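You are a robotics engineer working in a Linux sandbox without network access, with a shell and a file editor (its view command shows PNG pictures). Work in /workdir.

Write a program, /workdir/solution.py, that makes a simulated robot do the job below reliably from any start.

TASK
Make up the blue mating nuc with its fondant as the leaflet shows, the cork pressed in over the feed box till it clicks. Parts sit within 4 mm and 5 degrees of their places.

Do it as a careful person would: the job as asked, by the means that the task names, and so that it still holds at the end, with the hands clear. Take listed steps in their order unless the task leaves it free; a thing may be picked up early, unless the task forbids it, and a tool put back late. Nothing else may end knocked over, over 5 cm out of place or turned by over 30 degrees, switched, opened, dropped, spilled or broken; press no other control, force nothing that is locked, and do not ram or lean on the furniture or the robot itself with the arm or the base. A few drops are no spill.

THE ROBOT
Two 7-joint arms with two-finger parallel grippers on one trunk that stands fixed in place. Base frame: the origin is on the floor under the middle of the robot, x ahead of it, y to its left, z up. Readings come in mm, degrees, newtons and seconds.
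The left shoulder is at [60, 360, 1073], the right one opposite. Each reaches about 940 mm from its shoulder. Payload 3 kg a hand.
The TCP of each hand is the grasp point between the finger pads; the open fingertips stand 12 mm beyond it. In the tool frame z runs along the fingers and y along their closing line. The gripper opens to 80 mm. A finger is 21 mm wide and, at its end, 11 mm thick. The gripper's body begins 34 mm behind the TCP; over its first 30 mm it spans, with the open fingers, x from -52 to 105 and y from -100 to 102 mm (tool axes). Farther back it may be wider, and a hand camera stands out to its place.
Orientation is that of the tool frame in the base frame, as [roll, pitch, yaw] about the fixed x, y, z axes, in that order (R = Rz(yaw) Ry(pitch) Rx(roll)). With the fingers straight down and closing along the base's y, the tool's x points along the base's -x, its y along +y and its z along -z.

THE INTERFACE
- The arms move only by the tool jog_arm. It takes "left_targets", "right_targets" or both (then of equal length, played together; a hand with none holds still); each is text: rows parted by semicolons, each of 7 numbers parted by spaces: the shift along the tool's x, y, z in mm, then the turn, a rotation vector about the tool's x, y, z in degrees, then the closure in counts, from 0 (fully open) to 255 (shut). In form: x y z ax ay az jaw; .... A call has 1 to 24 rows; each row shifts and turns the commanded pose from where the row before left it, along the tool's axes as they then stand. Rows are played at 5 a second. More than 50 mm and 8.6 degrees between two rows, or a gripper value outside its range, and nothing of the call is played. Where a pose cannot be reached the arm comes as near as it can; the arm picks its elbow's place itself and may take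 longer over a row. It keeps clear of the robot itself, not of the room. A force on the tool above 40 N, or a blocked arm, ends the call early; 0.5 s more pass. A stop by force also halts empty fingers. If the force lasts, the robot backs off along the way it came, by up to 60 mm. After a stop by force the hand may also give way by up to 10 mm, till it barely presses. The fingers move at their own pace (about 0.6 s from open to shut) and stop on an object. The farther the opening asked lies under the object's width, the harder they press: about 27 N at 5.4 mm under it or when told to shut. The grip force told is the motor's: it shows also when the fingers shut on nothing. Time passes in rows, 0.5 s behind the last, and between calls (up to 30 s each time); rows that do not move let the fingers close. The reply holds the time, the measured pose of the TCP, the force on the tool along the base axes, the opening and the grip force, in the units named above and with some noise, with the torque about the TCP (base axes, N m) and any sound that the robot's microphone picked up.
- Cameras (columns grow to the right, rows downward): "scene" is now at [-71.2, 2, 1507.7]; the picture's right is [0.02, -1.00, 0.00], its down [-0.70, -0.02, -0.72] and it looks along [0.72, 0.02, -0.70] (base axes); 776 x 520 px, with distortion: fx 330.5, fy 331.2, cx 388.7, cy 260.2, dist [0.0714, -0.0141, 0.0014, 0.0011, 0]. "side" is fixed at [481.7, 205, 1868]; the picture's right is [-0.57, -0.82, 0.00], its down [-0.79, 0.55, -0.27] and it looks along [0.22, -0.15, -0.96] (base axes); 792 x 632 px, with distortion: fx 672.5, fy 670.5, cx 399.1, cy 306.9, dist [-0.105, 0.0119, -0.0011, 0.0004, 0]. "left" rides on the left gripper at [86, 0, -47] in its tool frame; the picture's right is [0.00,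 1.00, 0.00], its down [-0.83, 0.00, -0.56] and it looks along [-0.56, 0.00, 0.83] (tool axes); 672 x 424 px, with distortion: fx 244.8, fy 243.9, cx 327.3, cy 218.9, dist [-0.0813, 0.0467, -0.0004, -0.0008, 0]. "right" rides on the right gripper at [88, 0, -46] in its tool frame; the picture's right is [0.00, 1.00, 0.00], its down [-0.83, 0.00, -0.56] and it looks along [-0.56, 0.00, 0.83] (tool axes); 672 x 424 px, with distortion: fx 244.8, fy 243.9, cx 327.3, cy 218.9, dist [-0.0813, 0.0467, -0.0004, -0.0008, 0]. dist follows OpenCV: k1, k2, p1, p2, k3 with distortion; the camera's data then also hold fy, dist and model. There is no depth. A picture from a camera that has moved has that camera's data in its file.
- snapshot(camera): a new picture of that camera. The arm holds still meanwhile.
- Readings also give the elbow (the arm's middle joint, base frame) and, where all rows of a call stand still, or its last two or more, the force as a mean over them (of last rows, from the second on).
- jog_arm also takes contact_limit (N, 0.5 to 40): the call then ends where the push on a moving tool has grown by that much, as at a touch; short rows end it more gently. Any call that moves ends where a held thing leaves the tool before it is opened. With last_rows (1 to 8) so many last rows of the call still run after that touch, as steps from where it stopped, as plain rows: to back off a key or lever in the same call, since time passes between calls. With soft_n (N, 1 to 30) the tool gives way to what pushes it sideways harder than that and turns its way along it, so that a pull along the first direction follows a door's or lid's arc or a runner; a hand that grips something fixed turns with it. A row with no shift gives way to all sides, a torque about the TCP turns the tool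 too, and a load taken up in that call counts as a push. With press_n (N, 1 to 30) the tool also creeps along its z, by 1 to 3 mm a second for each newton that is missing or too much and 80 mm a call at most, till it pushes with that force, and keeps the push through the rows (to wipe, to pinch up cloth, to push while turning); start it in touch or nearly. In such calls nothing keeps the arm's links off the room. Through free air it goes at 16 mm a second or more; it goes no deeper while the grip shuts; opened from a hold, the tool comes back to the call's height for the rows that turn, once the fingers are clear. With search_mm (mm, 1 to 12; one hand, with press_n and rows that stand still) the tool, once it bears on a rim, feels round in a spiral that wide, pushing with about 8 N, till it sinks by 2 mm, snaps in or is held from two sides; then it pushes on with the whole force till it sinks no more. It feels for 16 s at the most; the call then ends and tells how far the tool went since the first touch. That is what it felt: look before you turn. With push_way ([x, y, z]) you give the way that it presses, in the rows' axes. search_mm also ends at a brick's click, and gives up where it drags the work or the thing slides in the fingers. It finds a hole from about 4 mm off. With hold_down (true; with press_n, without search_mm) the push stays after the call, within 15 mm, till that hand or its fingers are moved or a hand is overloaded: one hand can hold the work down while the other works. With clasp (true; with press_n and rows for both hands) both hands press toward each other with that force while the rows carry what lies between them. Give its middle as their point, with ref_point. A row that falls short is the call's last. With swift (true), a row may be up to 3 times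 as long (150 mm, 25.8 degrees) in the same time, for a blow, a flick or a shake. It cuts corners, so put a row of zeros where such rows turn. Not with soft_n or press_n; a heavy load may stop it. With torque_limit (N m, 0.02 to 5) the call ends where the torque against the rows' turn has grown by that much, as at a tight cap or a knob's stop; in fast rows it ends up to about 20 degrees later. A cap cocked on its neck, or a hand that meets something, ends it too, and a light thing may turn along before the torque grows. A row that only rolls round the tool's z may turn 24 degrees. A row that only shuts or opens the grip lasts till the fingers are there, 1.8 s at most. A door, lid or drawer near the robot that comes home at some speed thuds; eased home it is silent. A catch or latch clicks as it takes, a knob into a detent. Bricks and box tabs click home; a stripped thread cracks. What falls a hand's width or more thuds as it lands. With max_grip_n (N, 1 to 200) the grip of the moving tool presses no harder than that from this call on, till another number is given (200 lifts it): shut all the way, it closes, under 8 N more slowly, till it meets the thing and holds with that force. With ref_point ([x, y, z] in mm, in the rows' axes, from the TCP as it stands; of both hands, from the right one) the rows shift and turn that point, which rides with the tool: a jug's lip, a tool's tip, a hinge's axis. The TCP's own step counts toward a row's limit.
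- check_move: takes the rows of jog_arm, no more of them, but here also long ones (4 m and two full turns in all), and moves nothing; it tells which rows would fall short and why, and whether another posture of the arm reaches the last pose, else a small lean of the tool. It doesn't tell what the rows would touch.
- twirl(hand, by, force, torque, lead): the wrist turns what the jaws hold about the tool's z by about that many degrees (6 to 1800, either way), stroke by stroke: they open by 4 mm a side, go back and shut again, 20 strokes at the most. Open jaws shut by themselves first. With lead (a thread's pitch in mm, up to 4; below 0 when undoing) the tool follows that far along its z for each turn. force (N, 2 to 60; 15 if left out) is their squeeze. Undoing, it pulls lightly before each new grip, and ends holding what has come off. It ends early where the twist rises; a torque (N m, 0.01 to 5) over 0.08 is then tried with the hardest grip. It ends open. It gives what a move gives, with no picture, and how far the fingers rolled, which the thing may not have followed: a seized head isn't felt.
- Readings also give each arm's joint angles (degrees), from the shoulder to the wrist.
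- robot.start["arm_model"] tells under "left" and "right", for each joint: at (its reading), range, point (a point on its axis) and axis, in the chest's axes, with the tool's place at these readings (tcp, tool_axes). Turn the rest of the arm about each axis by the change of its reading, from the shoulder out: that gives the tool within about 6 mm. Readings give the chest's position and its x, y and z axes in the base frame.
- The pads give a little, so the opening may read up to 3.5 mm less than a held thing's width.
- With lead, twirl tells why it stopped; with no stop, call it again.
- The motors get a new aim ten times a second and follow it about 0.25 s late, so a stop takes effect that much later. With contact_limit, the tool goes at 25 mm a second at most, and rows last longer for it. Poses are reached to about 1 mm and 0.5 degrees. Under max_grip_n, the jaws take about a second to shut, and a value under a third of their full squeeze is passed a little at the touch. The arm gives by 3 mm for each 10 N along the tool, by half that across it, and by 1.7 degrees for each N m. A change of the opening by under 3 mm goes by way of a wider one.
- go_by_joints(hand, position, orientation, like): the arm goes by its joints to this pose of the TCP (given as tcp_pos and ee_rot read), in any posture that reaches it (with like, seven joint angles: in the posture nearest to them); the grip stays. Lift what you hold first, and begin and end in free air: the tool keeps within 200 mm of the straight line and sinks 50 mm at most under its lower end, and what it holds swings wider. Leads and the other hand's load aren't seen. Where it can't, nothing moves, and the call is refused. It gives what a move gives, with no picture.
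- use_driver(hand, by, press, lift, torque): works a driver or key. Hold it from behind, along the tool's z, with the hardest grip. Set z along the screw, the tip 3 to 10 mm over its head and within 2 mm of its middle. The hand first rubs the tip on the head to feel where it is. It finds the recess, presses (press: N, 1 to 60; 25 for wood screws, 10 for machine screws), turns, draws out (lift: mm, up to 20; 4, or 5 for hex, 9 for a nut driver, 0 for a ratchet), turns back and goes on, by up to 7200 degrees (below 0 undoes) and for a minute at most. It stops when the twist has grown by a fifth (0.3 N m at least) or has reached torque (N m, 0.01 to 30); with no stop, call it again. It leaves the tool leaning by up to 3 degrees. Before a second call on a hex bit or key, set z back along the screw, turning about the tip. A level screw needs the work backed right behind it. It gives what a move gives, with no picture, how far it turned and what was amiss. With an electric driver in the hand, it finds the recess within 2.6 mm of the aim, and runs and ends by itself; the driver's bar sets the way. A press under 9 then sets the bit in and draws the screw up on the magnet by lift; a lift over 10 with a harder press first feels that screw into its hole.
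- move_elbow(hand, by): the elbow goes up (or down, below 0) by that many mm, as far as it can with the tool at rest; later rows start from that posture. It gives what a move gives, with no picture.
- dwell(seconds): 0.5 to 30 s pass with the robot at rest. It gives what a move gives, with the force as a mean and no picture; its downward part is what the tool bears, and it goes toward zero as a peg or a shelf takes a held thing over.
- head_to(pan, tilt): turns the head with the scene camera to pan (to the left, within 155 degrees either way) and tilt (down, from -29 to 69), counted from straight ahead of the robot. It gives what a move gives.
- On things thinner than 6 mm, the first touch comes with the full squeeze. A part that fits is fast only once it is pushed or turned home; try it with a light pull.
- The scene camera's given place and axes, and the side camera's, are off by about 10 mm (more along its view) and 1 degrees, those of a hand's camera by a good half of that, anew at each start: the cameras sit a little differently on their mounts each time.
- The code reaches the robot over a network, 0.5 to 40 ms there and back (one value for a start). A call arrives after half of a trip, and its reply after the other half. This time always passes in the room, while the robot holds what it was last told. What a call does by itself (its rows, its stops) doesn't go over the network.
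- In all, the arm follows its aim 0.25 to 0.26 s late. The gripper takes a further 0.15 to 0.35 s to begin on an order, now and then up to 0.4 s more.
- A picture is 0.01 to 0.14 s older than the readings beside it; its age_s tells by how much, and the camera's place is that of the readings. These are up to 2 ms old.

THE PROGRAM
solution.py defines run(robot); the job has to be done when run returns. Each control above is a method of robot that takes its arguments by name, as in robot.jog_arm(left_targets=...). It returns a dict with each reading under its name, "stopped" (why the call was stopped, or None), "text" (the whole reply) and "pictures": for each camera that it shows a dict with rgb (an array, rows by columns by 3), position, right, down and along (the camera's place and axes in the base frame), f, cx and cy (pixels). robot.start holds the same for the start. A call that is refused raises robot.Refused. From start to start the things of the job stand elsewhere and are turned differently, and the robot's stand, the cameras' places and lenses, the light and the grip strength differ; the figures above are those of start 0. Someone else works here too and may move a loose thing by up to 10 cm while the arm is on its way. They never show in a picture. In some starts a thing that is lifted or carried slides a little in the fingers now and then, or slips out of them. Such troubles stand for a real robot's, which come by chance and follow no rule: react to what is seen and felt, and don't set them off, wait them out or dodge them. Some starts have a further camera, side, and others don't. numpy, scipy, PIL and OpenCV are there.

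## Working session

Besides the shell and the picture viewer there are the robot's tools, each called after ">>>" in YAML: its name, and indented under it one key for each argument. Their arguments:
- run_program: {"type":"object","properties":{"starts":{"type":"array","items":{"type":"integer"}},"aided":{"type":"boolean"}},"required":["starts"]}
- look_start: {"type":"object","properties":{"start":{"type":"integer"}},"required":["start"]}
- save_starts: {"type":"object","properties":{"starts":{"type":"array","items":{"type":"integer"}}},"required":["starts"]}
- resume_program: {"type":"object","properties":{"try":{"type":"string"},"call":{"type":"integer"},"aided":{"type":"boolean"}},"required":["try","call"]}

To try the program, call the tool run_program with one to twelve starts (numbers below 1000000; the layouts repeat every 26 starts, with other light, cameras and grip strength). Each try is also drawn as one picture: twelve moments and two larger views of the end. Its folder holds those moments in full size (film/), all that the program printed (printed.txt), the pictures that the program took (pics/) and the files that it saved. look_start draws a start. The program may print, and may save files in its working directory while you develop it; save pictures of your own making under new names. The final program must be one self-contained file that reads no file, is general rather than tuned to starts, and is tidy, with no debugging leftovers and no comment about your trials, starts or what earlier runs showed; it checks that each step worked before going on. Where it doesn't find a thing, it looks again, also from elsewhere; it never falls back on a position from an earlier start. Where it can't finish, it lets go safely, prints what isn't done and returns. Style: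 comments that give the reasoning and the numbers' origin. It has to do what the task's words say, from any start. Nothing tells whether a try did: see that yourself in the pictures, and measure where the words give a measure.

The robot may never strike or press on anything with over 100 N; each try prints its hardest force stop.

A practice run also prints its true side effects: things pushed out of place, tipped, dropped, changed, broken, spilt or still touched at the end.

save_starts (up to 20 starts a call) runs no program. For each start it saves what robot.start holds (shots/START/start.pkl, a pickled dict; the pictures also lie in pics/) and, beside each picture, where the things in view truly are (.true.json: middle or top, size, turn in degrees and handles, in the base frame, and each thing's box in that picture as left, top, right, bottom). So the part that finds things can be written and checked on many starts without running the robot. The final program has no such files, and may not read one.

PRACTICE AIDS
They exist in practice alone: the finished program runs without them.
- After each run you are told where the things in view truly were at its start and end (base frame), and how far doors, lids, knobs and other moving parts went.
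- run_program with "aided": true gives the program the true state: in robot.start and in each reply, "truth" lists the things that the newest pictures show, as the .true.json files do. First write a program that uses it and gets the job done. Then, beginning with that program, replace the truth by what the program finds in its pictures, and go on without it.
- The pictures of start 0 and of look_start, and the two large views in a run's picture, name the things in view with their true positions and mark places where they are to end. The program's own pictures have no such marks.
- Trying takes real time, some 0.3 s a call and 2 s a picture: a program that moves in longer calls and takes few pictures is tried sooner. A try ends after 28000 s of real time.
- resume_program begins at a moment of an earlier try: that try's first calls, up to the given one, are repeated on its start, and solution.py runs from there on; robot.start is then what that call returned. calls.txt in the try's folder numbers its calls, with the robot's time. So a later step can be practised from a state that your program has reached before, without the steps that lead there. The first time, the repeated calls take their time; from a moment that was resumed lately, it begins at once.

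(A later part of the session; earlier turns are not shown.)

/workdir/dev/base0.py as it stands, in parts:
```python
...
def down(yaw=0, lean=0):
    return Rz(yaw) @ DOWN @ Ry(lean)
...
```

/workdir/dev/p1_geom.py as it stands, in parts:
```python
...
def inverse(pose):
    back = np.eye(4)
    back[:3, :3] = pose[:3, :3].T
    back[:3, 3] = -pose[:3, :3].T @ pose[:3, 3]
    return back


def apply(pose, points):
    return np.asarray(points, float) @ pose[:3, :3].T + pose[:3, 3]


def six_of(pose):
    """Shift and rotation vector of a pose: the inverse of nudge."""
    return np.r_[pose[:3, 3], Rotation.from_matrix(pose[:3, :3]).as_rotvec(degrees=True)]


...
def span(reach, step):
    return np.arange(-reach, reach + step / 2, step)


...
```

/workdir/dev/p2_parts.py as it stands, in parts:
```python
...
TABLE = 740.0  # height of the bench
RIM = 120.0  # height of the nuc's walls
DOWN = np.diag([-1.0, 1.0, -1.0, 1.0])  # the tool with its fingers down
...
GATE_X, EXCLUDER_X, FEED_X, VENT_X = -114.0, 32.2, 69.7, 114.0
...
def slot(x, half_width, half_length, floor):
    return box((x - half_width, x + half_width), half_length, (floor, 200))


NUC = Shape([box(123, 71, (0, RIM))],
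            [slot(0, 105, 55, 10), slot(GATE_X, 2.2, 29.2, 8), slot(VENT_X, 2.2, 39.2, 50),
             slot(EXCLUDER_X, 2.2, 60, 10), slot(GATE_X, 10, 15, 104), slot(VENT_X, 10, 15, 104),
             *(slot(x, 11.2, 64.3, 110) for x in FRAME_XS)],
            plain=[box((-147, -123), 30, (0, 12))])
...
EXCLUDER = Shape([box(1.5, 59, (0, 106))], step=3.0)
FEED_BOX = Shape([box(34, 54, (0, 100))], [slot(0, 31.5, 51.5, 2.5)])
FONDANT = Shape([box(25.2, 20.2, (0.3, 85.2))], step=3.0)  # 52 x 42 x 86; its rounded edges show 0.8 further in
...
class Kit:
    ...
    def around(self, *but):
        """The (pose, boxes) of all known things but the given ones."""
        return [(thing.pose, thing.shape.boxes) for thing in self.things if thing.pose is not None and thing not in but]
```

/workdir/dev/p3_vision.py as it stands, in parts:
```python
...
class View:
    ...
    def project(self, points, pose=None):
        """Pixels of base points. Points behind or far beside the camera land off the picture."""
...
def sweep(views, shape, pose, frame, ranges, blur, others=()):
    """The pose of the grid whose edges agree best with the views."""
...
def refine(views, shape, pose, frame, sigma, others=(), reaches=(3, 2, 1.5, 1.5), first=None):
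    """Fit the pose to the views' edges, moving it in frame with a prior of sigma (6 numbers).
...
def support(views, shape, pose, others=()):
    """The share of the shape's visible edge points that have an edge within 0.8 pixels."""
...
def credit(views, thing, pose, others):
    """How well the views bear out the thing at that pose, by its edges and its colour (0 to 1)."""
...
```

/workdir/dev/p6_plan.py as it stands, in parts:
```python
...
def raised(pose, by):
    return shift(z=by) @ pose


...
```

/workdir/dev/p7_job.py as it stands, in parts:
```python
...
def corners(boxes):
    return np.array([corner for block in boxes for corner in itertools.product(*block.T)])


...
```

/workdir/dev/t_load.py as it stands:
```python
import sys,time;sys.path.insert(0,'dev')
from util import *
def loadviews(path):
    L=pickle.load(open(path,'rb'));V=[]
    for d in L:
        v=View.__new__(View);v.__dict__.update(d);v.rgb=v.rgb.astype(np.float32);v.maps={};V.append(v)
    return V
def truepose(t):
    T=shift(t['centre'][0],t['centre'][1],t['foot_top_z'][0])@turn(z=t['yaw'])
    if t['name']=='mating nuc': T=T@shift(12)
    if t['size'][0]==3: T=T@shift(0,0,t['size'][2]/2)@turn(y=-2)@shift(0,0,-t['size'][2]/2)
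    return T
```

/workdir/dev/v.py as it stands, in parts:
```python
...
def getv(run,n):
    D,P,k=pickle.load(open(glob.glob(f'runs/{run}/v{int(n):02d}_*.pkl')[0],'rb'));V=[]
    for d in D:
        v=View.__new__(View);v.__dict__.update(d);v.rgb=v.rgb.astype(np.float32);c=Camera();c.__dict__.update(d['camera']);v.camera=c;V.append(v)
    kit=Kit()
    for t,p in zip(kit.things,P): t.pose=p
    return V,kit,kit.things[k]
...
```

>>> run_program:
  starts: [11]

```text
start 11: the program crashed; ended at 590 s after 301 calls; force stops 0; side effects: none; picture: runs/011_start11/film.png
truly, at the start (base frame, mm): mating nuc middle [629.0, -67.0, 800.0], turned -88.0 degrees; comb frame middle [630.0, 281.0, 811.0], turned -82.0 degrees; comb frame middle [636.0, 236.0, 811.0], turned -82.0 degrees; comb frame middle [643.0, 192.0, 811.0], turned -82.0 degrees; comb frame middle [649.0, 147.0, 811.0], turned -82.0 degrees; entrance gate middle [800.0, -45.0, 801.0], turned -95.0 degrees; queen excluder middle [795.0, -100.0, 799.0], turned -95.0 degrees; vent screen middle [790.0, -155.0, 780.0], turned -95.0 degrees; feed box middle [649.0, -268.0, 790.0], turned -91.0 degrees; fondant block middle [680.0, -360.0, 783.0], turned -28.0 degrees; fondant block middle [571.0, -414.0, 783.0], turned 118.0 degrees; inner cover middle [860.0, -398.0, 750.0], turned 62.0 degrees; nuc roof middle [833.0, 233.0, 769.0], turned -90.0 degrees; cork middle [667.0, -456.0, 750.0], turned 127.0 degrees; frame stand middle [640.0, 214.0, 796.0], turned -82.0 degrees
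truly, at the end (base frame, mm): mating nuc middle [629.0, -67.0, 800.0], turned -88.0 degrees; comb frame middle [630.0, -91.0, 812.0], turned 92.0 degrees; comb frame middle [629.0, -58.0, 812.0], turned 92.0 degrees; comb frame middle [626.0, 9.0, 812.0], turned 92.0 degrees; comb frame middle [629.0, -25.0, 812.0], turned 92.0 degrees; entrance gate middle [625.0, 35.0, 803.0], turned 92.0 degrees; queen excluder middle [630.0, -110.0, 805.0], turned 92.0 degrees; vent screen middle [634.0, -193.0, 824.0], turned 92.0 degrees; feed box middle [632.0, -147.0, 802.0], turned 92.0 degrees; fondant block middle [656.0, -146.0, 799.0], turned 92.0 degrees; fondant block middle [607.0, -148.0, 799.0], turned -90.0 degrees; inner cover middle [631.0, -78.0, 870.0], turned -88.0 degrees; nuc roof middle [833.0, 233.0, 769.0], turned -90.0 degrees; cork middle [697.0, -272.0, 750.0], turned 142.0 degrees; frame stand middle [640.0, 214.0, 796.0], turned -82.0 degrees; slotted block middle [795.0, -102.0, 753.0], turned -95.0 degrees
older [-0.4  0.1  0.   0.   0.   0.1] 0.5948616600790514
   in berth [ 0.1  0.1  0.   0.   0.  -0.1]
 seen [ 0.   0.3  0.   0.   0.  -0.1] 1.0
  settle 0 [0.6 0.5 0.2] [-0.2  0.1 -0.1]
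 grip 18.7 39.3 [0.2, 0.7, 0.1]
 lifted 18.7 [0.5, -0.2, -0.3] [-0.02, 0.0, 0.01]
 held [-1.3  0.1 -0.4 -0.5 -0.  -0.1] 0.79 host [-0.2 -0.   0.   0. ] 0.89 w 18.7
 release at 9.2
  settle 0 [0.2 0.4 1. ] [-0.2  0.1 -0.5]
  in [-0.   0.1 89.4] [0.1, -0.9, 0.4]
  settle 1 [ 0.1 -0.1 -0.5] [-0.2  0.1 -0.5]
  in [-0.1  0.5  9.1] [0.4, -0.3, -0.7]
  down [-0.1  0.5  9.2] [-1.0, 0.3, -0.5] 18.7
  let go [-0.7, -0.2, -0.9]
 placed [-0.9 -1.  -1.2  0.1  0.2  0.3] 0.99
STEP inner cover t 539.1
 plan right [ 805.2 -502.4  759.5    0.     0.   151.8] open 26 price 4.8
 seen [-0.1  0.5  0.   0.   0.  -0.1] 0.92
  settle 0 [-0.4  0.3  0.2] [ 0.1 -0.4  0.1]
 grip 9.6 39.2 [0.2, 0.3, 0.5]
 lifted 9.6 [0.1, 0.9, -0.4] [-0.15, 0.09, -0.01]
 held [-1.   0.1  6.6 -2.  -0.1 -0.2] 0.85 host [-0.5  0.1  0.   0.1] 0.88 w 9.4
 release at 0.0
  STOP right stopped in row 6 (right hand): the force on the tool changed by as much as was asked [625.7  39.4 886.1] goal [625.9  39.1 883.1] [0.9, -0.7, -0.4]
  down [ 1.3  0.5 -4.1] [0.9, -0.7, -0.4] 9.4
  let go [-0.1, 0.4, -0.5]
 placed [ 0.3  0.9 -0.1  0.1 -0.  -0. ] 0.96
STEP cork t 572.3
 plan right [ 667.5 -455.9  761.     0.     0.   100. ] open 50 price 0.0
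 seen [ 0.1 -0.1  0.   0.   0.  -0. ] 0.77
  settle 1 [-0.2  0.2 -0.1] [ 0.  -0.1  0. ]
 grip 32.3 38.7 [0.2, -0.2, -0.9]
 lifted 32.3 [0.2, 0.5, 0.5] [0.0, 0.01, 0.01]
  HEARD 590.4 ['heard: thud']
  STOP right stopped in row 17 (right hand): the held thing left the tool [ 638.8 -199.8  916.9] goal [ 632.7 -148.3  906. ] [-0.7, 1.8, 0.0]
Traceback (most recent call last):
  File "solution.py", line 1160, in run
    Job(robot).run()
    ~~~~~~~~~~~~~~^^
  File "solution.py", line 1152, in run
    self.insert(self.fetch(step), step)
    ~~~~~~~~~~~^^^^^^^^^^^^^^^^^^^^^^^^
  File "solution.py", line 1101, in insert
    self.travel(arm, over(20), apply(plan.hold, corners(thing.shape.boxes)))
    ~~~~~~~~~~~^^^^^^^^^^^^^^^^^^^^^^^^^^^^^^^^^^^^^^^^^^^^^^^^^^^^^^^^^^^^^
  File "solution.py", line 954, in travel
    raise Trouble("stopped on the way")
<run_path>.Trouble: stopped on the way
```

```bash
cd /workdir; sed -n '/STEP vent/,$p' runs/011_start11/printed.txt | cut -c1-220
```

```text
STEP vent screen t 147.0
 plan right [ 790.  -156.7  815.     0.     0.   175. ] open 19 price 1.2
 holder [-0.   0.2  0.   0.   0.   0.1] 0.916
   in berth [ 0.3 -0.6  0.   0.   2.  -0. ]
   in berth [-0.4 -0.1  0.   0.   2.2 -0. ]
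 seen [-0.3  0.   0.   0.   0.  -0.1] 0.64
  settle 0 [-0.1 -0.4  0.1] [ 0.1 -0.1  0. ]
 grip 1.4 38.6 [0.4, -0.5, 0.6]
 lifted 1.4 [0.0, -0.3, -0.5] [-0.01, 0.01, -0.01]
 held [-0.6 -0.2  6.8 -0.   0.   0.1] 0.69 host [-0.4 -0.5  0.  -0. ] 0.88 w 1.4
 release at 0.0
  settle 0 [-0.3 -0.4 -0.4] [-0.1  0.1  0.2]
  in [-0.1 -0.3 66.4] [-0.4, 0.2, 0.3]
  STOP right stopped in row 5 (right hand): the force on the tool changed by as much as was asked [ 633.1 -192.9  866.1] goal [ 633.  -192.9  862.8] [0.0, -0.2, 0.3]
  down [ 0.1 -0.3  0.3] [0.0, -0.2, 0.3] 1.4
  let go [0.4, 0.1, -0.4]
 placed [ 2.1  0.   0.1  0.1 -1.7  0.8] 0.48
STEP queen excluder t 179.3
 plan right [797.2 -46.4 852.6  -0.   15.  174.9] open 19 price 1.5
 holder [-0.1 -0.4  0.   0.   0.  -0. ] 0.8958990536277602
   in berth [ 0.2 -0.4  0.   0.   2.1  0.1]
 seen [-0.2 -0.2  0.   0.   0.   0.1] 0.9
  settle 0 [ 0.3 -0.3  0.5] [-0.1  0.  -0.1]
 grip 1.8 39.5 [0.5, -0.7, -0.8]
 lifted 1.8 [0.0, 0.4, -0.2] [0.01, 0.01, 0.0]
 held [ 0.2 -0.1  0.7 -0.1  0.1 -0.2] 0.66 host [0.1 0.3 0.  0. ] 0.85 w 1.8
 release at 0.0
  settle 0 [0.4 0.1 0.5] [ 0.  0. -0.]
  in [  0.5   0.4 105.9] [-0.6, 0.0, 0.0]
  STOP right stopped in row 6 (right hand): the force on the tool changed by as much as was asked [ 634.6 -110.   858.3] goal [ 634.6 -110.4  854.1] [-0.2, 0.3, 0.8]
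  down [-0.1  1.   1.1] [-0.2, 0.3, 0.8] 1.8
  let go [-0.1, 0.5, -0.6]
 placed [-0.4  0.5  2.4  0.1  0.  -0.1] 0.81
STEP feed box t 224.0
 plan right [ 648.8 -301.3  842.     0.     0.    -1.3] open 18.5 price 7.4
 seen [0.4 0.4 0.  0.  0.  0.1] 0.82
  settle 0 [-0.4 -0.1 -0.3] [-0.2 -0.2 -0.1]
 grip 2.0 39.1 [-0.5, 0.7, -0.4]
 lifted 2.0 [-0.4, -0.7, -1.3] [-0.06, 0.0, 0.0]
 held [ 0.8  0.3  0.   1.   0.1 -0.1] 0.76 host [-0.1  0.   0.  -0. ] 0.89 w 2.0
 release at 17.6
  settle 5 [-0.4 -0.4 -0.4] [-0.1 -0.1 -0.2]
  in [ -0.5  -0.7 106. ] [-0.6, 0.2, -1.6]
  down [-0.3 -0.6 18.1] [-0.1, 0.1, -0.3] 2.0
  let go [0.0, -0.5, 1.6]
 placed [-4.3  1.6  4.5 -0.1  0.5  0.7] 0.75
STEP fondant block t 273.1
 plan right [ 680.5 -360.3  828.     0.     0.   -27.5] open 58 price 8.3
 seen [ 0.9  0.1  0.   0.   0.  -0.9] 0.9
  settle 0 [-0.2 -0.2 -0.5] [-0.2  0.   0. ]
 grip 41.4 39.3 [-0.1, 0.5, -0.2]
 lifted 41.4 [0.3, 0.3, -2.5] [-0.05, 0.04, -0.02]
 held [-1.7 -0.5  3.2 -0.4  1.7 -0.4] 0.53 host [-0.3  0.   0.  -0.1] 0.9 w 41.4
 release at 29.9
  settle 0 [-0.1  0.6  0.2] [-0.2 -0.1  0.1]
  in [ -0.5  -0.  103.2] [-0.9, -0.1, -2.3]
  down [-0.3 -0.  30.9] [-0.3, -0.3, -2.5] 41.4
  let go [0.3, 0.5, -0.2]
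 placed [-1.4  1.5  3.7  0.3  0.4  0. ] 0.83
STEP fondant block t 317.1
 plan right [ 571.9 -413.9  828.     0.     0.   -63.1] open 58 price 8.3
 seen [0.6 0.5 0.  0.  0.  1.2] 0.96
  settle 1 [0.2 0.4 0.1] [-0.  -0.1 -0.1]
 grip 41.4 38.7 [0.8, -1.3, -0.3]
 lifted 41.4 [0.0, -0.8, -2.8] [0.02, -0.01, -0.02]
 held [-1.5 -0.3  5.5  1.1  1.6 -0.8] 0.53 host [ 0.  0.  0. -0.] 0.88 w 41.4
 release at 27.3
  settle 2 [-0.  -0.3 -0.1] [ 0.2 -0.3  0. ]
  in [  0.2  -0.3 104.2] [1.1, -0.3, -1.9]
  down [ 0.4  0.2 26.8] [0.4, 0.3, -2.2] 41.4
  let go [-0.1, 1.4, 0.0]
 placed [-0.6 -1.7  3.7 -0.2  0.3 -0.8] 0.8
STEP comb frame t 363.7
 plan left [ 630.3  280.5  863.     0.     0.  -171.6] open 32 price 2.1
 holder [-0.   0.   0.   0.   0.   0.3] 0.7312925170068028
   in berth [1.1 0.4 0.  0.  0.  0.1]
   in berth [1.1 0.3 0.  0.  0.  0. ]
   in berth [ 0.7  0.2  0.   0.   0.  -0. ]
   in berth [0.9 0.2 0.  0.  0.  0. ]
 seen [0.5 0.6 0.  0.  0.  0.1] 0.99
  settle 1 [ 0.1  0.4 -0.3] [ 0.1  0.  -0. ]
 grip 18.8 38.8 [0.4, -0.4, -0.2]
 lifted 18.8 [0.3, 0.0, 0.6] [-0.02, 0.02, 0.03]
 held [-0.2 -0.1  0.2  0.5 -0.2  0.1] 0.82 host [ 0.  -0.3  0.   0.1] 0.92 w 18.8
 release at 4.5
  settle 0 [ 0.4  0.1 -0.4] [-0.  -0.1  0. ]
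  in [-0.2  0.1 90.3] [-0.6, -0.5, -1.1]
  settle 2 [-0.1 -0.5  0.1] [-0.  -0.1  0. ]
  in [ 0.5 -0.2  6.1] [0.3, -0.7, 0.2]
  down [ 0.4 -0.4  4.8] [-0.2, -0.5, 0.3] 18.8
  let go [0.0, -0.3, 2.5]
 placed [ 0.2  0.5 -1.5  0.2  0.3  0.1] 0.99
STEP comb frame t 408.2
 plan left [636.3 236.4 863.    0.    0.    8.4] open 32 price 3.1
 holder [0.8 0.2 0.  0.  0.  0.1] 0.7520215633423181
   in berth [ 0.1 -0.   0.   0.   0.  -0.1]
   in berth [ 0.2 -0.   0.   0.   0.  -0.1]
   in berth [ 0.1 -0.   0.   0.   0.  -0.1]
 seen [-0.2 -0.1  0.   0.   0.  -0.1] 1.0
  settle 0 [-0.3 -0.2  0.1] [0.2 0.2 0.1]
 grip 19.1 38.4 [-0.5, -0.6, -0.6]
 lifted 19.1 [0.2, -0.1, -0.2] [0.02, 0.0, 0.01]
 held [ 0.   0.1  0.  -1.1 -0.2 -0.1] 0.87 host [ 0.2  0.3  0.  -0. ] 0.91 w 19.1
 release at 9.0
  settle 0 [-0.  -0.3 -0.3] [-0.1  0.2 -0.2]
  in [ 0.6 -0.4 90.4] [0.2, -0.1, -0.1]
  settle 1 [-0.1  0.1  0.1] [-0.1  0.2 -0.2]
  in [-0.1 -0.2  8.7] [-0.9, 0.1, 0.0]
  down [-0.1 -0.2  8.8] [-0.5, 0.3, -0.3] 19.1
  let go [-0.4, 0.0, -0.3]
 placed [-0.1  0.1 -1.3 -0.   0.2 -0.1] 0.99
STEP comb frame t 448.6
 plan left [649.7 147.2 863.    0.    0.    8.4] open 32 price 3.1
 holder [ 0.6 -0.   0.   0.   0.  -0.1] 0.6818181818181818
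   in berth [-0.3 -0.2  0.   0.   0.  -0. ]
   in berth [-0.3 -0.1  0.   0.   0.   0.1]
 seen [ 0.1 -0.1  0.   0.   0.   0.1] 0.99
  settle 0 [0.2 0.4 0.4] [-0.   0.2 -0.2]
 grip 18.5 39.0 [1.0, -0.3, -0.3]
 lifted 18.5 [0.8, 0.2, -0.4] [0.02, -0.04, -0.02]
 held [-0.3  0.1 -0.5  0.2 -0.1 -0.1] 0.84 host [0.2 0.2 0.  0. ] 0.88 w 18.5
 release at 8.9
  settle 0 [-0.   0.1  0. ] [ 0.1  0.1 -0.2]
  in [ 0.   0.5 89.5] [-0.3, 0.9, -0.1]
  settle 0 [0.3 0.1 0.6] [ 0.1  0.1 -0.2]
  in [-0.1  0.2  8.7] [0.3, -0.2, -0.7]
  down [-0.1  0.1  8.7] [0.8, -0.1, -0.4] 18.5
  let go [0.7, 0.0, 0.5]
 placed [-0.2  0.4 -1.4  0.   0.2  0.4] 0.99
STEP comb frame t 493.4
 plan left [643.1 191.9 863.    0.    0.    8.5] open 36 price 2.1
 holder [-0.4  0.1  0.   0.   0.   0.1] 0.5948616600790514
   in berth [ 0.1  0.1  0.   0.   0.  -0.1]
 seen [ 0.   0.3  0.   0.   0.  -0.1] 1.0
  settle 0 [0.6 0.5 0.2] [-0.2  0.1 -0.1]
 grip 18.7 39.3 [0.2, 0.7, 0.1]
 lifted 18.7 [0.5, -0.2, -0.3] [-0.02, 0.0, 0.01]
 held [-1.3  0.1 -0.4 -0.5 -0.  -0.1] 0.79 host [-0.2 -0.   0.   0. ] 0.89 w 18.7
 release at 9.2
  settle 0 [0.2 0.4 1. ] [-0.2  0.1 -0.5]
  in [-0.   0.1 89.4] [0.1, -0.9, 0.4]
  settle 1 [ 0.1 -0.1 -0.5] [-0.2  0.1 -0.5]
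  in [-0.1  0.5  9.1] [0.4, -0.3, -0.7]
  down [-0.1  0.5  9.2] [-1.0, 0.3, -0.5] 18.7
  let go [-0.7, -0.2, -0.9]
 placed [-0.9 -1.  -1.2  0.1  0.2  0.3] 0.99
STEP inner cover t 539.1
 plan right [ 805.2 -502.4  759.5    0.     0.   151.8] open 26 price 4.8
 seen [-0.1  0.5  0.   0.   0.  -0.1] 0.92
  settle 0 [-0.4  0.3  0.2] [ 0.1 -0.4  0.1]
 grip 9.6 39.2 [0.2, 0.3, 0.5]
 lifted 9.6 [0.1, 0.9, -0.4] [-0.15, 0.09, -0.01]
 held [-1.   0.1  6.6 -2.  -0.1 -0.2] 0.85 host [-0.5  0.1  0.   0.1] 0.88 w 9.4
 release at 0.0
  STOP right stopped in row 6 (right hand): the force on the tool changed by as much as was asked [625.7  39.4 886.1] goal [625.9  39.1 883.1] [0.9, -0.7, -0.4]
  down [ 1.3  0.5 -4.1] [0.9, -0.7, -0.4] 9.4
  let go [-0.1, 0.4, -0.5]
 placed [ 0.3  0.9 -0.1  0.1 -0.  -0. ] 0.96
STEP cork t 572.3
 plan right [ 667.5 -455.9  761.     0.     0.   100. ] open 50 price 0.0
 seen [ 0.1 -0.1  0.   0.   0.  -0. ] 0.77
  settle 1 [-0.2  0.2 -0.1] [ 0.  -0.1  0. ]
 grip 32.3 38.7 [0.2, -0.2, -0.9]
 lifted 32.3 [0.2, 0.5, 0.5] [0.0, 0.01, 0.01]
  HEARD 590.4 ['heard: thud']
  STOP right stopped in row 17 (right hand): the held thing left the tool [ 638.8 -199.8  916.9] goal [ 632.7 -148.3  906. ] [-0.7, 1.8, 0.0]
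Traceback (most recent call last):
  File "solution.py", line 1160, in run
    Job(robot).run()
    ~~~~~~~~~~~~~~^^
  File "solution.py", line 1152, in run
    self.insert(self.fetch(step), step)
    ~~~~~~~~~~~^^^^^^^^^^^^^^^^^^^^^^^^
  File "solution.py", line 1101, in insert
    self.travel(arm, over(20), apply(plan.hold, corners(thing.shape.boxes)))
    ~~~~~~~~~~~^^^^^^^^^^^^^^^^^^^^^^^^^^^^^^^^^^^^^^^^^^^^^^^^^^^^^^^^^^^^^
  File "solution.py", line 954, in travel
    raise Trouble("stopped on the way")
<run_path>.Trouble: stopped on the way
```

View /workdir/runs/011_start11/film.png

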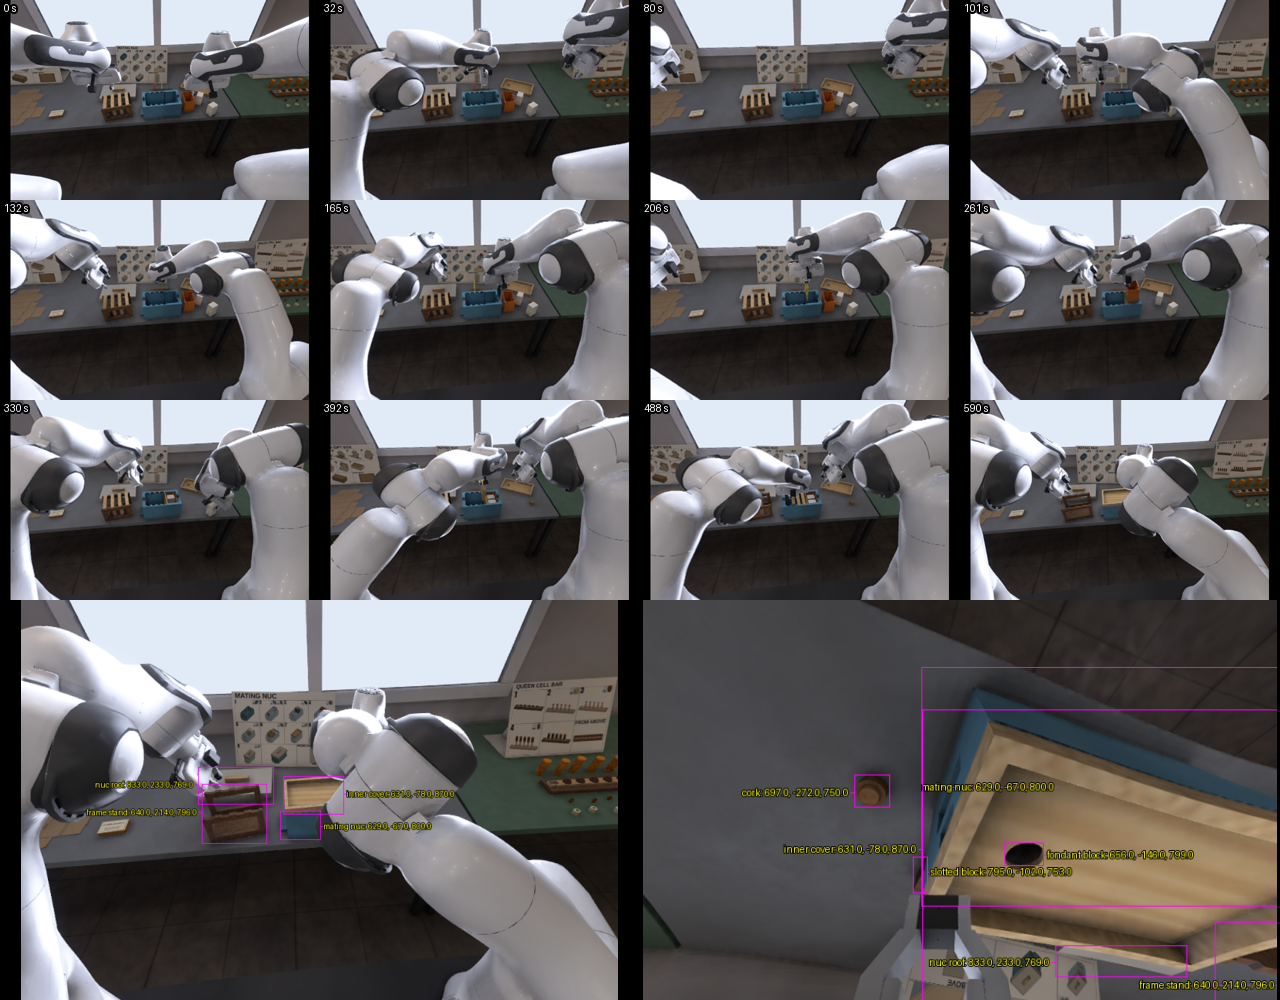

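```bash
cd /workdir && ls -l --time-style=full-iso runs/011_start11 | awk '{print $7,$9}' | sort | cut -c1-8,19- | tr '\n' ';' ; echo; sed -n '60,110p' runs/011_start11/calls.txt | tr '\n' ';'; ls runs/011_start11/film
```

```text
 ;00:00:00 calls.txt;00:00:00 film.png;10:39:32 solution.py;10:41:25 v01_take.pkl;10:41:55 v02_hold.pkl;10:42:21 v03_done.pkl;10:42:34 v04_take.pkl;10:42:55 v05_hold.pkl;10:43:14 v06_done.pkl;10:43:20 v07_take.pkl;10:43:47 v08_hold.pkl;10:44:07 v09_done.pkl;10:44:21 v10_take.pkl;10:44:50 v11_hold.pkl;10:45:13 v12_done.pkl;10:45:28 v13_take.pkl;10:45:59 v14_hold.pkl;10:46:29 v15_done.pkl;10:46:42 v16_take.pkl;10:47:06 v17_hold.pkl;10:47:24 v18_done.pkl;10:47:34 v19_take.pkl;10:48:05 v20_hold.pkl;10:48:27 v21_done.pkl;10:48:35 v22_take.pkl;10:49:09 v23_hold.pkl;10:49:35 v24_done.pkl;10:49:42 v25_take.pkl;10:50:11 v26_hold.pkl;10:50:37 v27_done.pkl;10:50:50 v28_take.pkl;10:51:15 v29_hold.pkl;10:51:32 v30_done.pkl;10:51:43 v31_take.pkl;10:52:10 v32_hold.pkl;10:52:29 v33_done.pkl;10:52:35 v34_take.pkl;10:53:03 v35_hold.pkl;10:53:17 v36_done.pkl;10:53:26 pics;10:53:26 v37_take.pkl;10:53:41 printed.txt;10:54:26 film;
60 145.2 s jog_arm;61 147.0 s jog_arm;62 147.0 s snapshot;63 147.0 s snapshot;64 148.9 s jog_arm;65 151.2 s jog_arm;66 151.2 s snapshot;67 152.4 s jog_arm;68 154.1 s jog_arm;69 155.8 s jog_arm;70 157.1 s jog_arm;71 162.4 s jog_arm;72 164.8 s jog_arm;73 167.5 s jog_arm;74 167.5 s snapshot;75 167.6 s snapshot;76 169.6 s jog_arm;77 171.3 s jog_arm;78 174.7 s jog_arm;79 176.2 s jog_arm;80 177.6 s jog_arm;81 179.3 s jog_arm;82 179.3 s snapshot;83 179.3 s snapshot;84 181.3 s jog_arm;85 185.2 s jog_arm;86 190.5 s jog_arm;87 192.7 s jog_arm;88 192.7 s snapshot;89 193.8 s jog_arm;90 195.8 s jog_arm;91 197.3 s jog_arm;92 198.6 s jog_arm;93 203.9 s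 jog_arm;94 206.4 s jog_arm;95 210.0 s jog_arm;96 210.0 s snapshot;97 210.0 s snapshot;98 212.4 s jog_arm;99 214.1 s jog_arm;100 219.1 s jog_arm;101 220.7 s jog_arm;102 222.3 s jog_arm;103 224.0 s jog_arm;104 224.0 s snapshot;105 224.0 s snapshot;106 231.2 s jog_arm;107 233.7 s jog_arm;108 233.7 s snapshot;109 234.8 s jog_arm;110 236.6 s jog_arm;00_0s.png
01_32s.png
02_80s.png
03_101s.png
04_132s.png
05_165s.png
06_206s.png
07_261s.png
08_330s.png
09_392s.png
10_488s.png
11_590s.png
```

```bash
cd /workdir && export OMP_NUM_THREADS=1
python3 dev/v.py 011_start11 3 9 15 21 && python3 -c "
import cv2; a=cv2.imread('tmp/a.png'); cv2.imwrite('tmp/a.png',a)"
```

```text
(no output)
```

View /workdir/tmp/a.png

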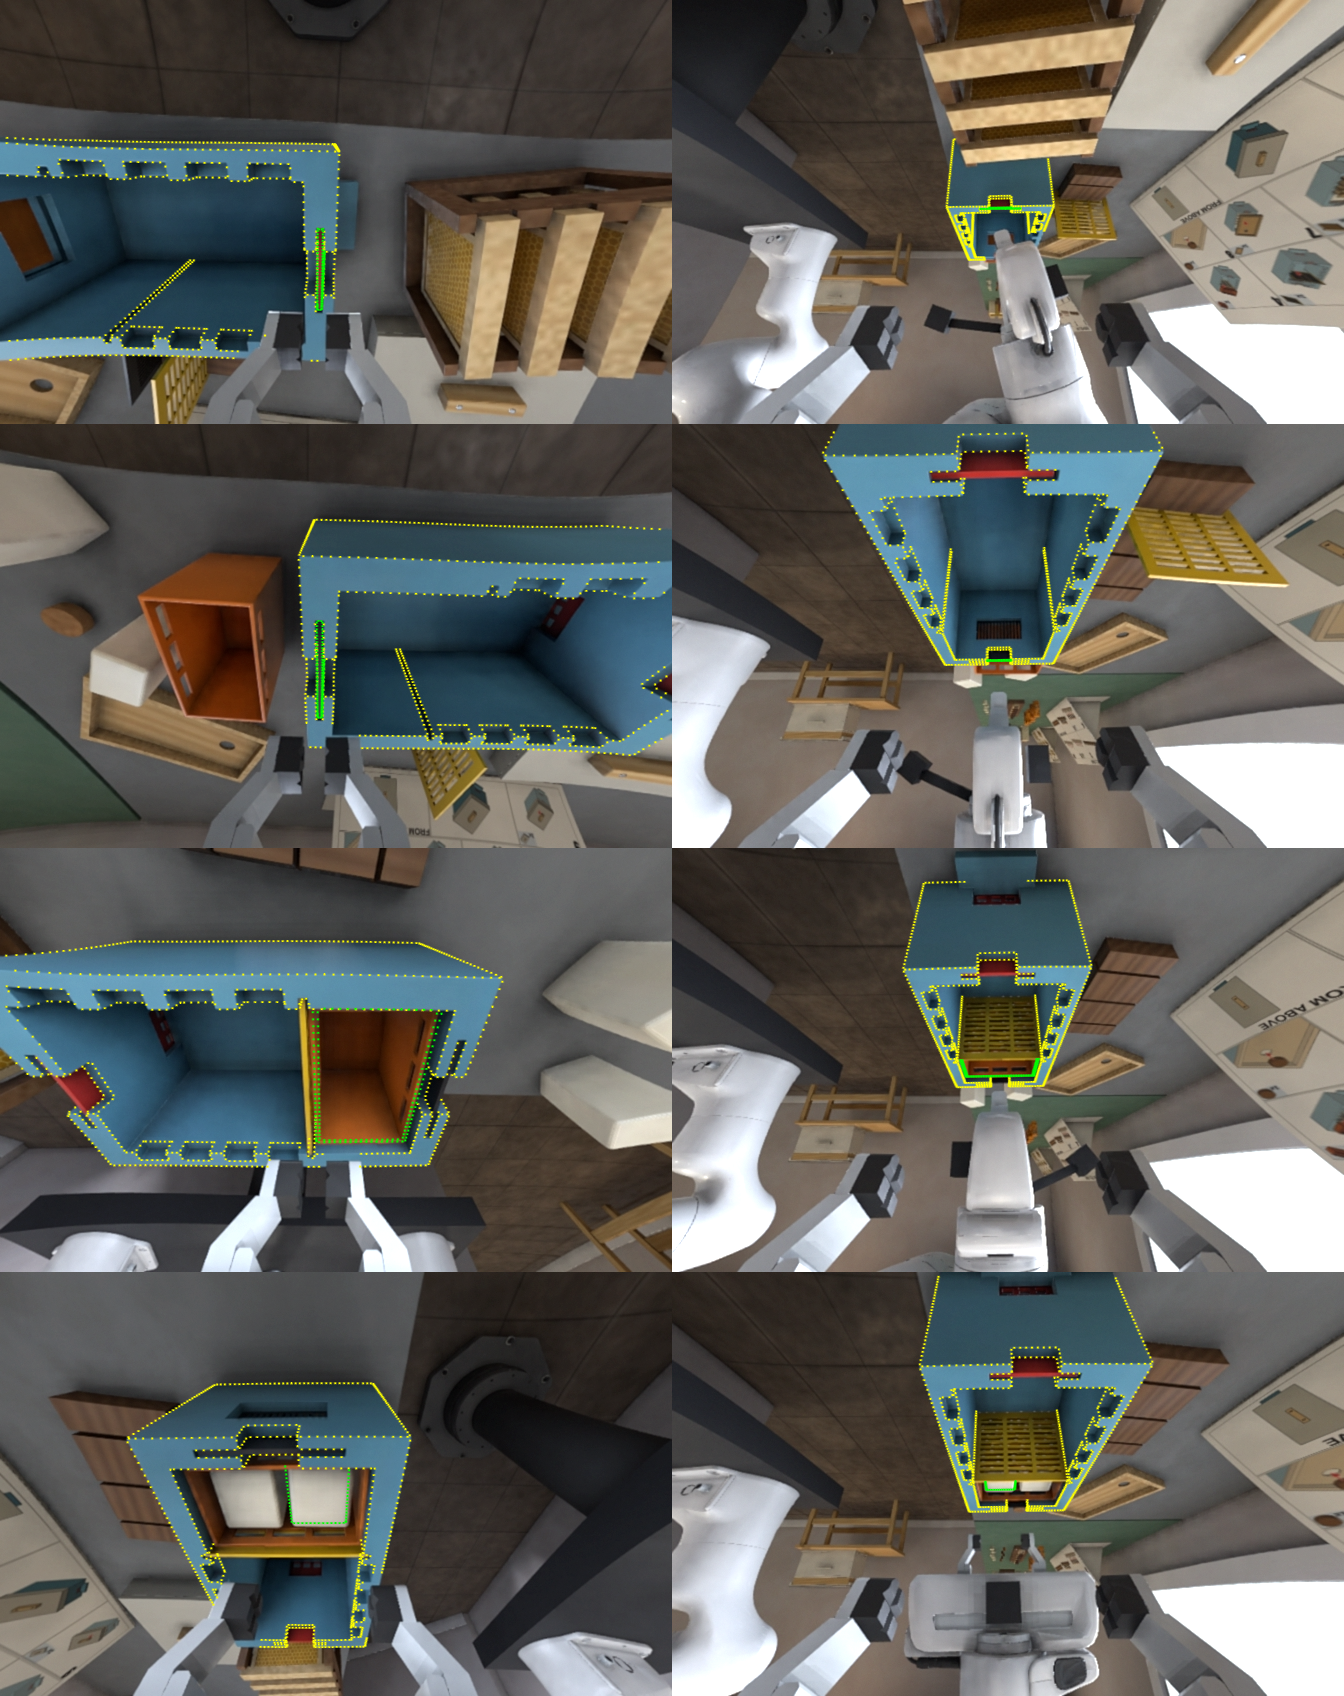

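```bash
cd /workdir && export OMP_NUM_THREADS=1 && cat > tmp/z.py <<'E'
import sys
sys.argv=sys.argv[:1]
exec(open('dev/v.py').read().split("if __name__")[0])
ims=[]
for n,k in ((7,0),(9,0),(13,0),(14,0),(14,1),(15,0),(15,1),(21,0)):
    V,kit,th=getv('011_start11',n);v=V[k];t=kit.feed_box
    c=v.project(apply(t.pose,corners(t.shape.boxes) if 0 else list(itertools.product(*t.shape.bounds.T))))
    m=c.mean(0);r=max(np.ptp(c,axis=0).max()/2+8,30);r=min(r,170)
    M=np.array([[165/r,0,165-m[0]*165/r],[0,165/r,165-m[1]*165/r]])
    ims.append(cv2.warpAffine(np.clip((v.rgb/v.camera.grey)**.7*130,0,255).astype(np.uint8)[:,:,::-1],M,(330,330),flags=cv2.INTER_CUBIC))
cv2.imwrite('tmp/a.png',np.vstack([np.hstack(ims[:4]),np.hstack(ims[4:])]))
E
python3 tmp/z.py
```

```text
(no output)
```

View /workdir/tmp/a.png

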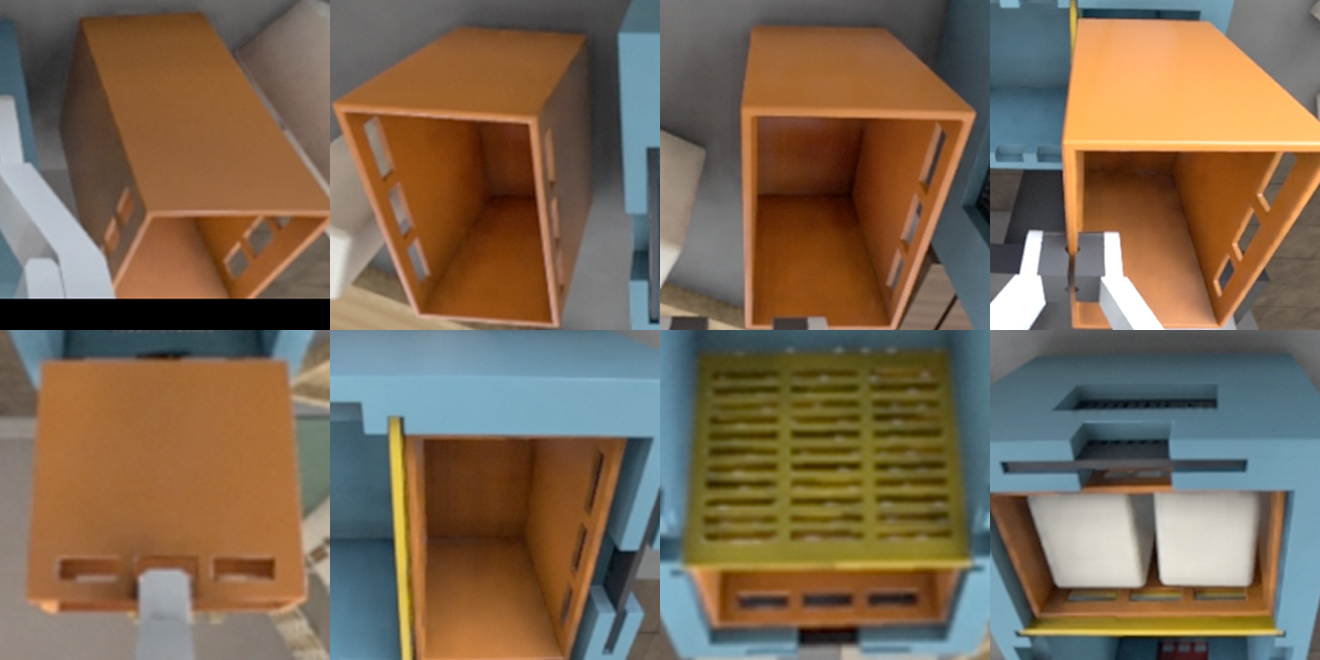

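```bash
cd /workdir && export OMP_NUM_THREADS=1 && python3 - <<'E'
p='dev/p2_parts.py'; s=open(p).read()
s=s.replace("slot(0, 105, 55, 10), slot(GATE_X","slot(0, 105, 55, FLOOR), slot(GATE_X").replace("slot(EXCLUDER_X, 2.2, 60, 10)","slot(EXCLUDER_X, 2.2, 60, FLOOR)").replace("slot(x, 11.2, 64.3, 110)","slot(x, 11.2, 64.3, 109)")
s=s.replace('RIM = 120.0  # height of the nuc\'s walls','FLOOR, RIM = 12.0, 120.0  # heights of the nuc\'s floor and walls').replace("slot(0, 31.5, 51.5, 2.5)","slot(0, 31.5, 51.5, 4)")
open(p,'w').write(s)
E
cat > tmp/z.py <<'E'
import sys
sys.argv=sys.argv[:1]
exec(open('dev/v.py').read().split("if __name__")[0])
for run,n,dz in [('009_start11',3,0),('010_start11',3,0)]+[('011_start11',n,dz) for n,dz in ((3,0),(9,0),(12,2),(15,2),(18,3.5),(21,3.5),(24,-1),(33,-1),(36,0))]:
    V,kit,th=getv(run,n);seat=raised(th.pose,dz);o=kit.around(th);out=[]
    t0=time.time()
    for z in (-3,0,3,6,9,12,18):
        p=raised(seat,z)
        f=sweep(V,th.shape,p,p,{0:span(2,1),1:span(2,1)},1.2,o)
        f=refine(V,th.shape,p,p,[1.5,1.5,0,0,0,1],o,first=f)
        out.append('%d:%.2f/%.2f'%(z,credit(V,th,f,o),support(V,th.shape,f,o)))
        if z==0: e=six_of(inverse(seat)@f)
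    print(th.name[:8],' '.join(out),e[[0,1,5]],round(time.time()-t0,1))
E
python3 tmp/z.py
```

```text
entrance -3:0.49/0.62 0:0.55/0.68 3:0.52/0.65 6:0.45/0.63 9:0.38/0.52 12:0.31/0.44 18:0.27/0.41 [ 0.47  1.2  -0.2 ] 1.2
entrance -3:0.32/0.52 0:0.40/0.71 3:0.43/0.70 6:0.34/0.61 9:0.24/0.49 12:0.16/0.31 18:0.15/0.34 [ 0.33 -0.61  1.09] 1.1
entrance -3:0.56/0.64 0:0.65/0.80 3:0.52/0.75 6:0.52/0.71 9:0.39/0.59 12:0.32/0.48 18:0.29/0.46 [ 0.22 -0.71 -0.27] 1.2
vent scr -3:0.37/0.55 0:0.46/0.77 3:0.33/0.64 6:0.27/0.69 9:0.21/0.42 12:0.24/0.53 18:0.21/0.53 [-0.01 -0.08 -1.28] 1.1
queen ex -3:0.69/0.69 0:0.84/0.84 3:0.61/0.61 6:0.49/0.49 9:0.60/0.60 12:0.58/0.60 18:0.47/0.51 [-0.32  0.48 -0.09] 1.1
feed box -3:0.48/0.48 0:0.74/0.74 3:0.43/0.43 6:0.51/0.51 9:0.50/0.51 12:0.43/0.43 18:0.24/0.27 [-1.62  0.64  0.33] 0.9
fondant  -3:0.44/0.44 0:0.73/0.73 3:0.86/0.86 6:0.48/0.48 9:0.48/0.48 12:0.43/0.43 18:0.50/0.50 [-1.05  1.12 -0.08] 0.7
fondant  -3:0.60/0.60 0:0.85/0.85 3:0.88/0.88 6:0.46/0.46 9:0.41/0.41 12:0.43/0.43 18:0.43/0.43 [-0.45 -1.24 -0.91] 1.0
comb fra -3:0.47/0.49 0:0.98/0.98 3:0.60/0.60 6:0.54/0.54 9:0.58/0.63 12:0.18/0.30 18:0.25/0.46 [ 0.74 -0.04  0.11] 0.9
comb fra -3:0.35/0.35 0:0.96/0.96 3:0.69/0.69 6:0.36/0.36 9:0.51/0.55 12:0.24/0.40 18:0.16/0.29 [-0.47 -1.21  0.3 ] 0.9
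inner co -3:0.47/0.47 0:0.96/0.96 3:0.46/0.46 6:0.38/0.38 9:0.34/0.34 12:0.29/0.29 18:0.33/0.33 [0.23 0.87 0.02] 0.8
```

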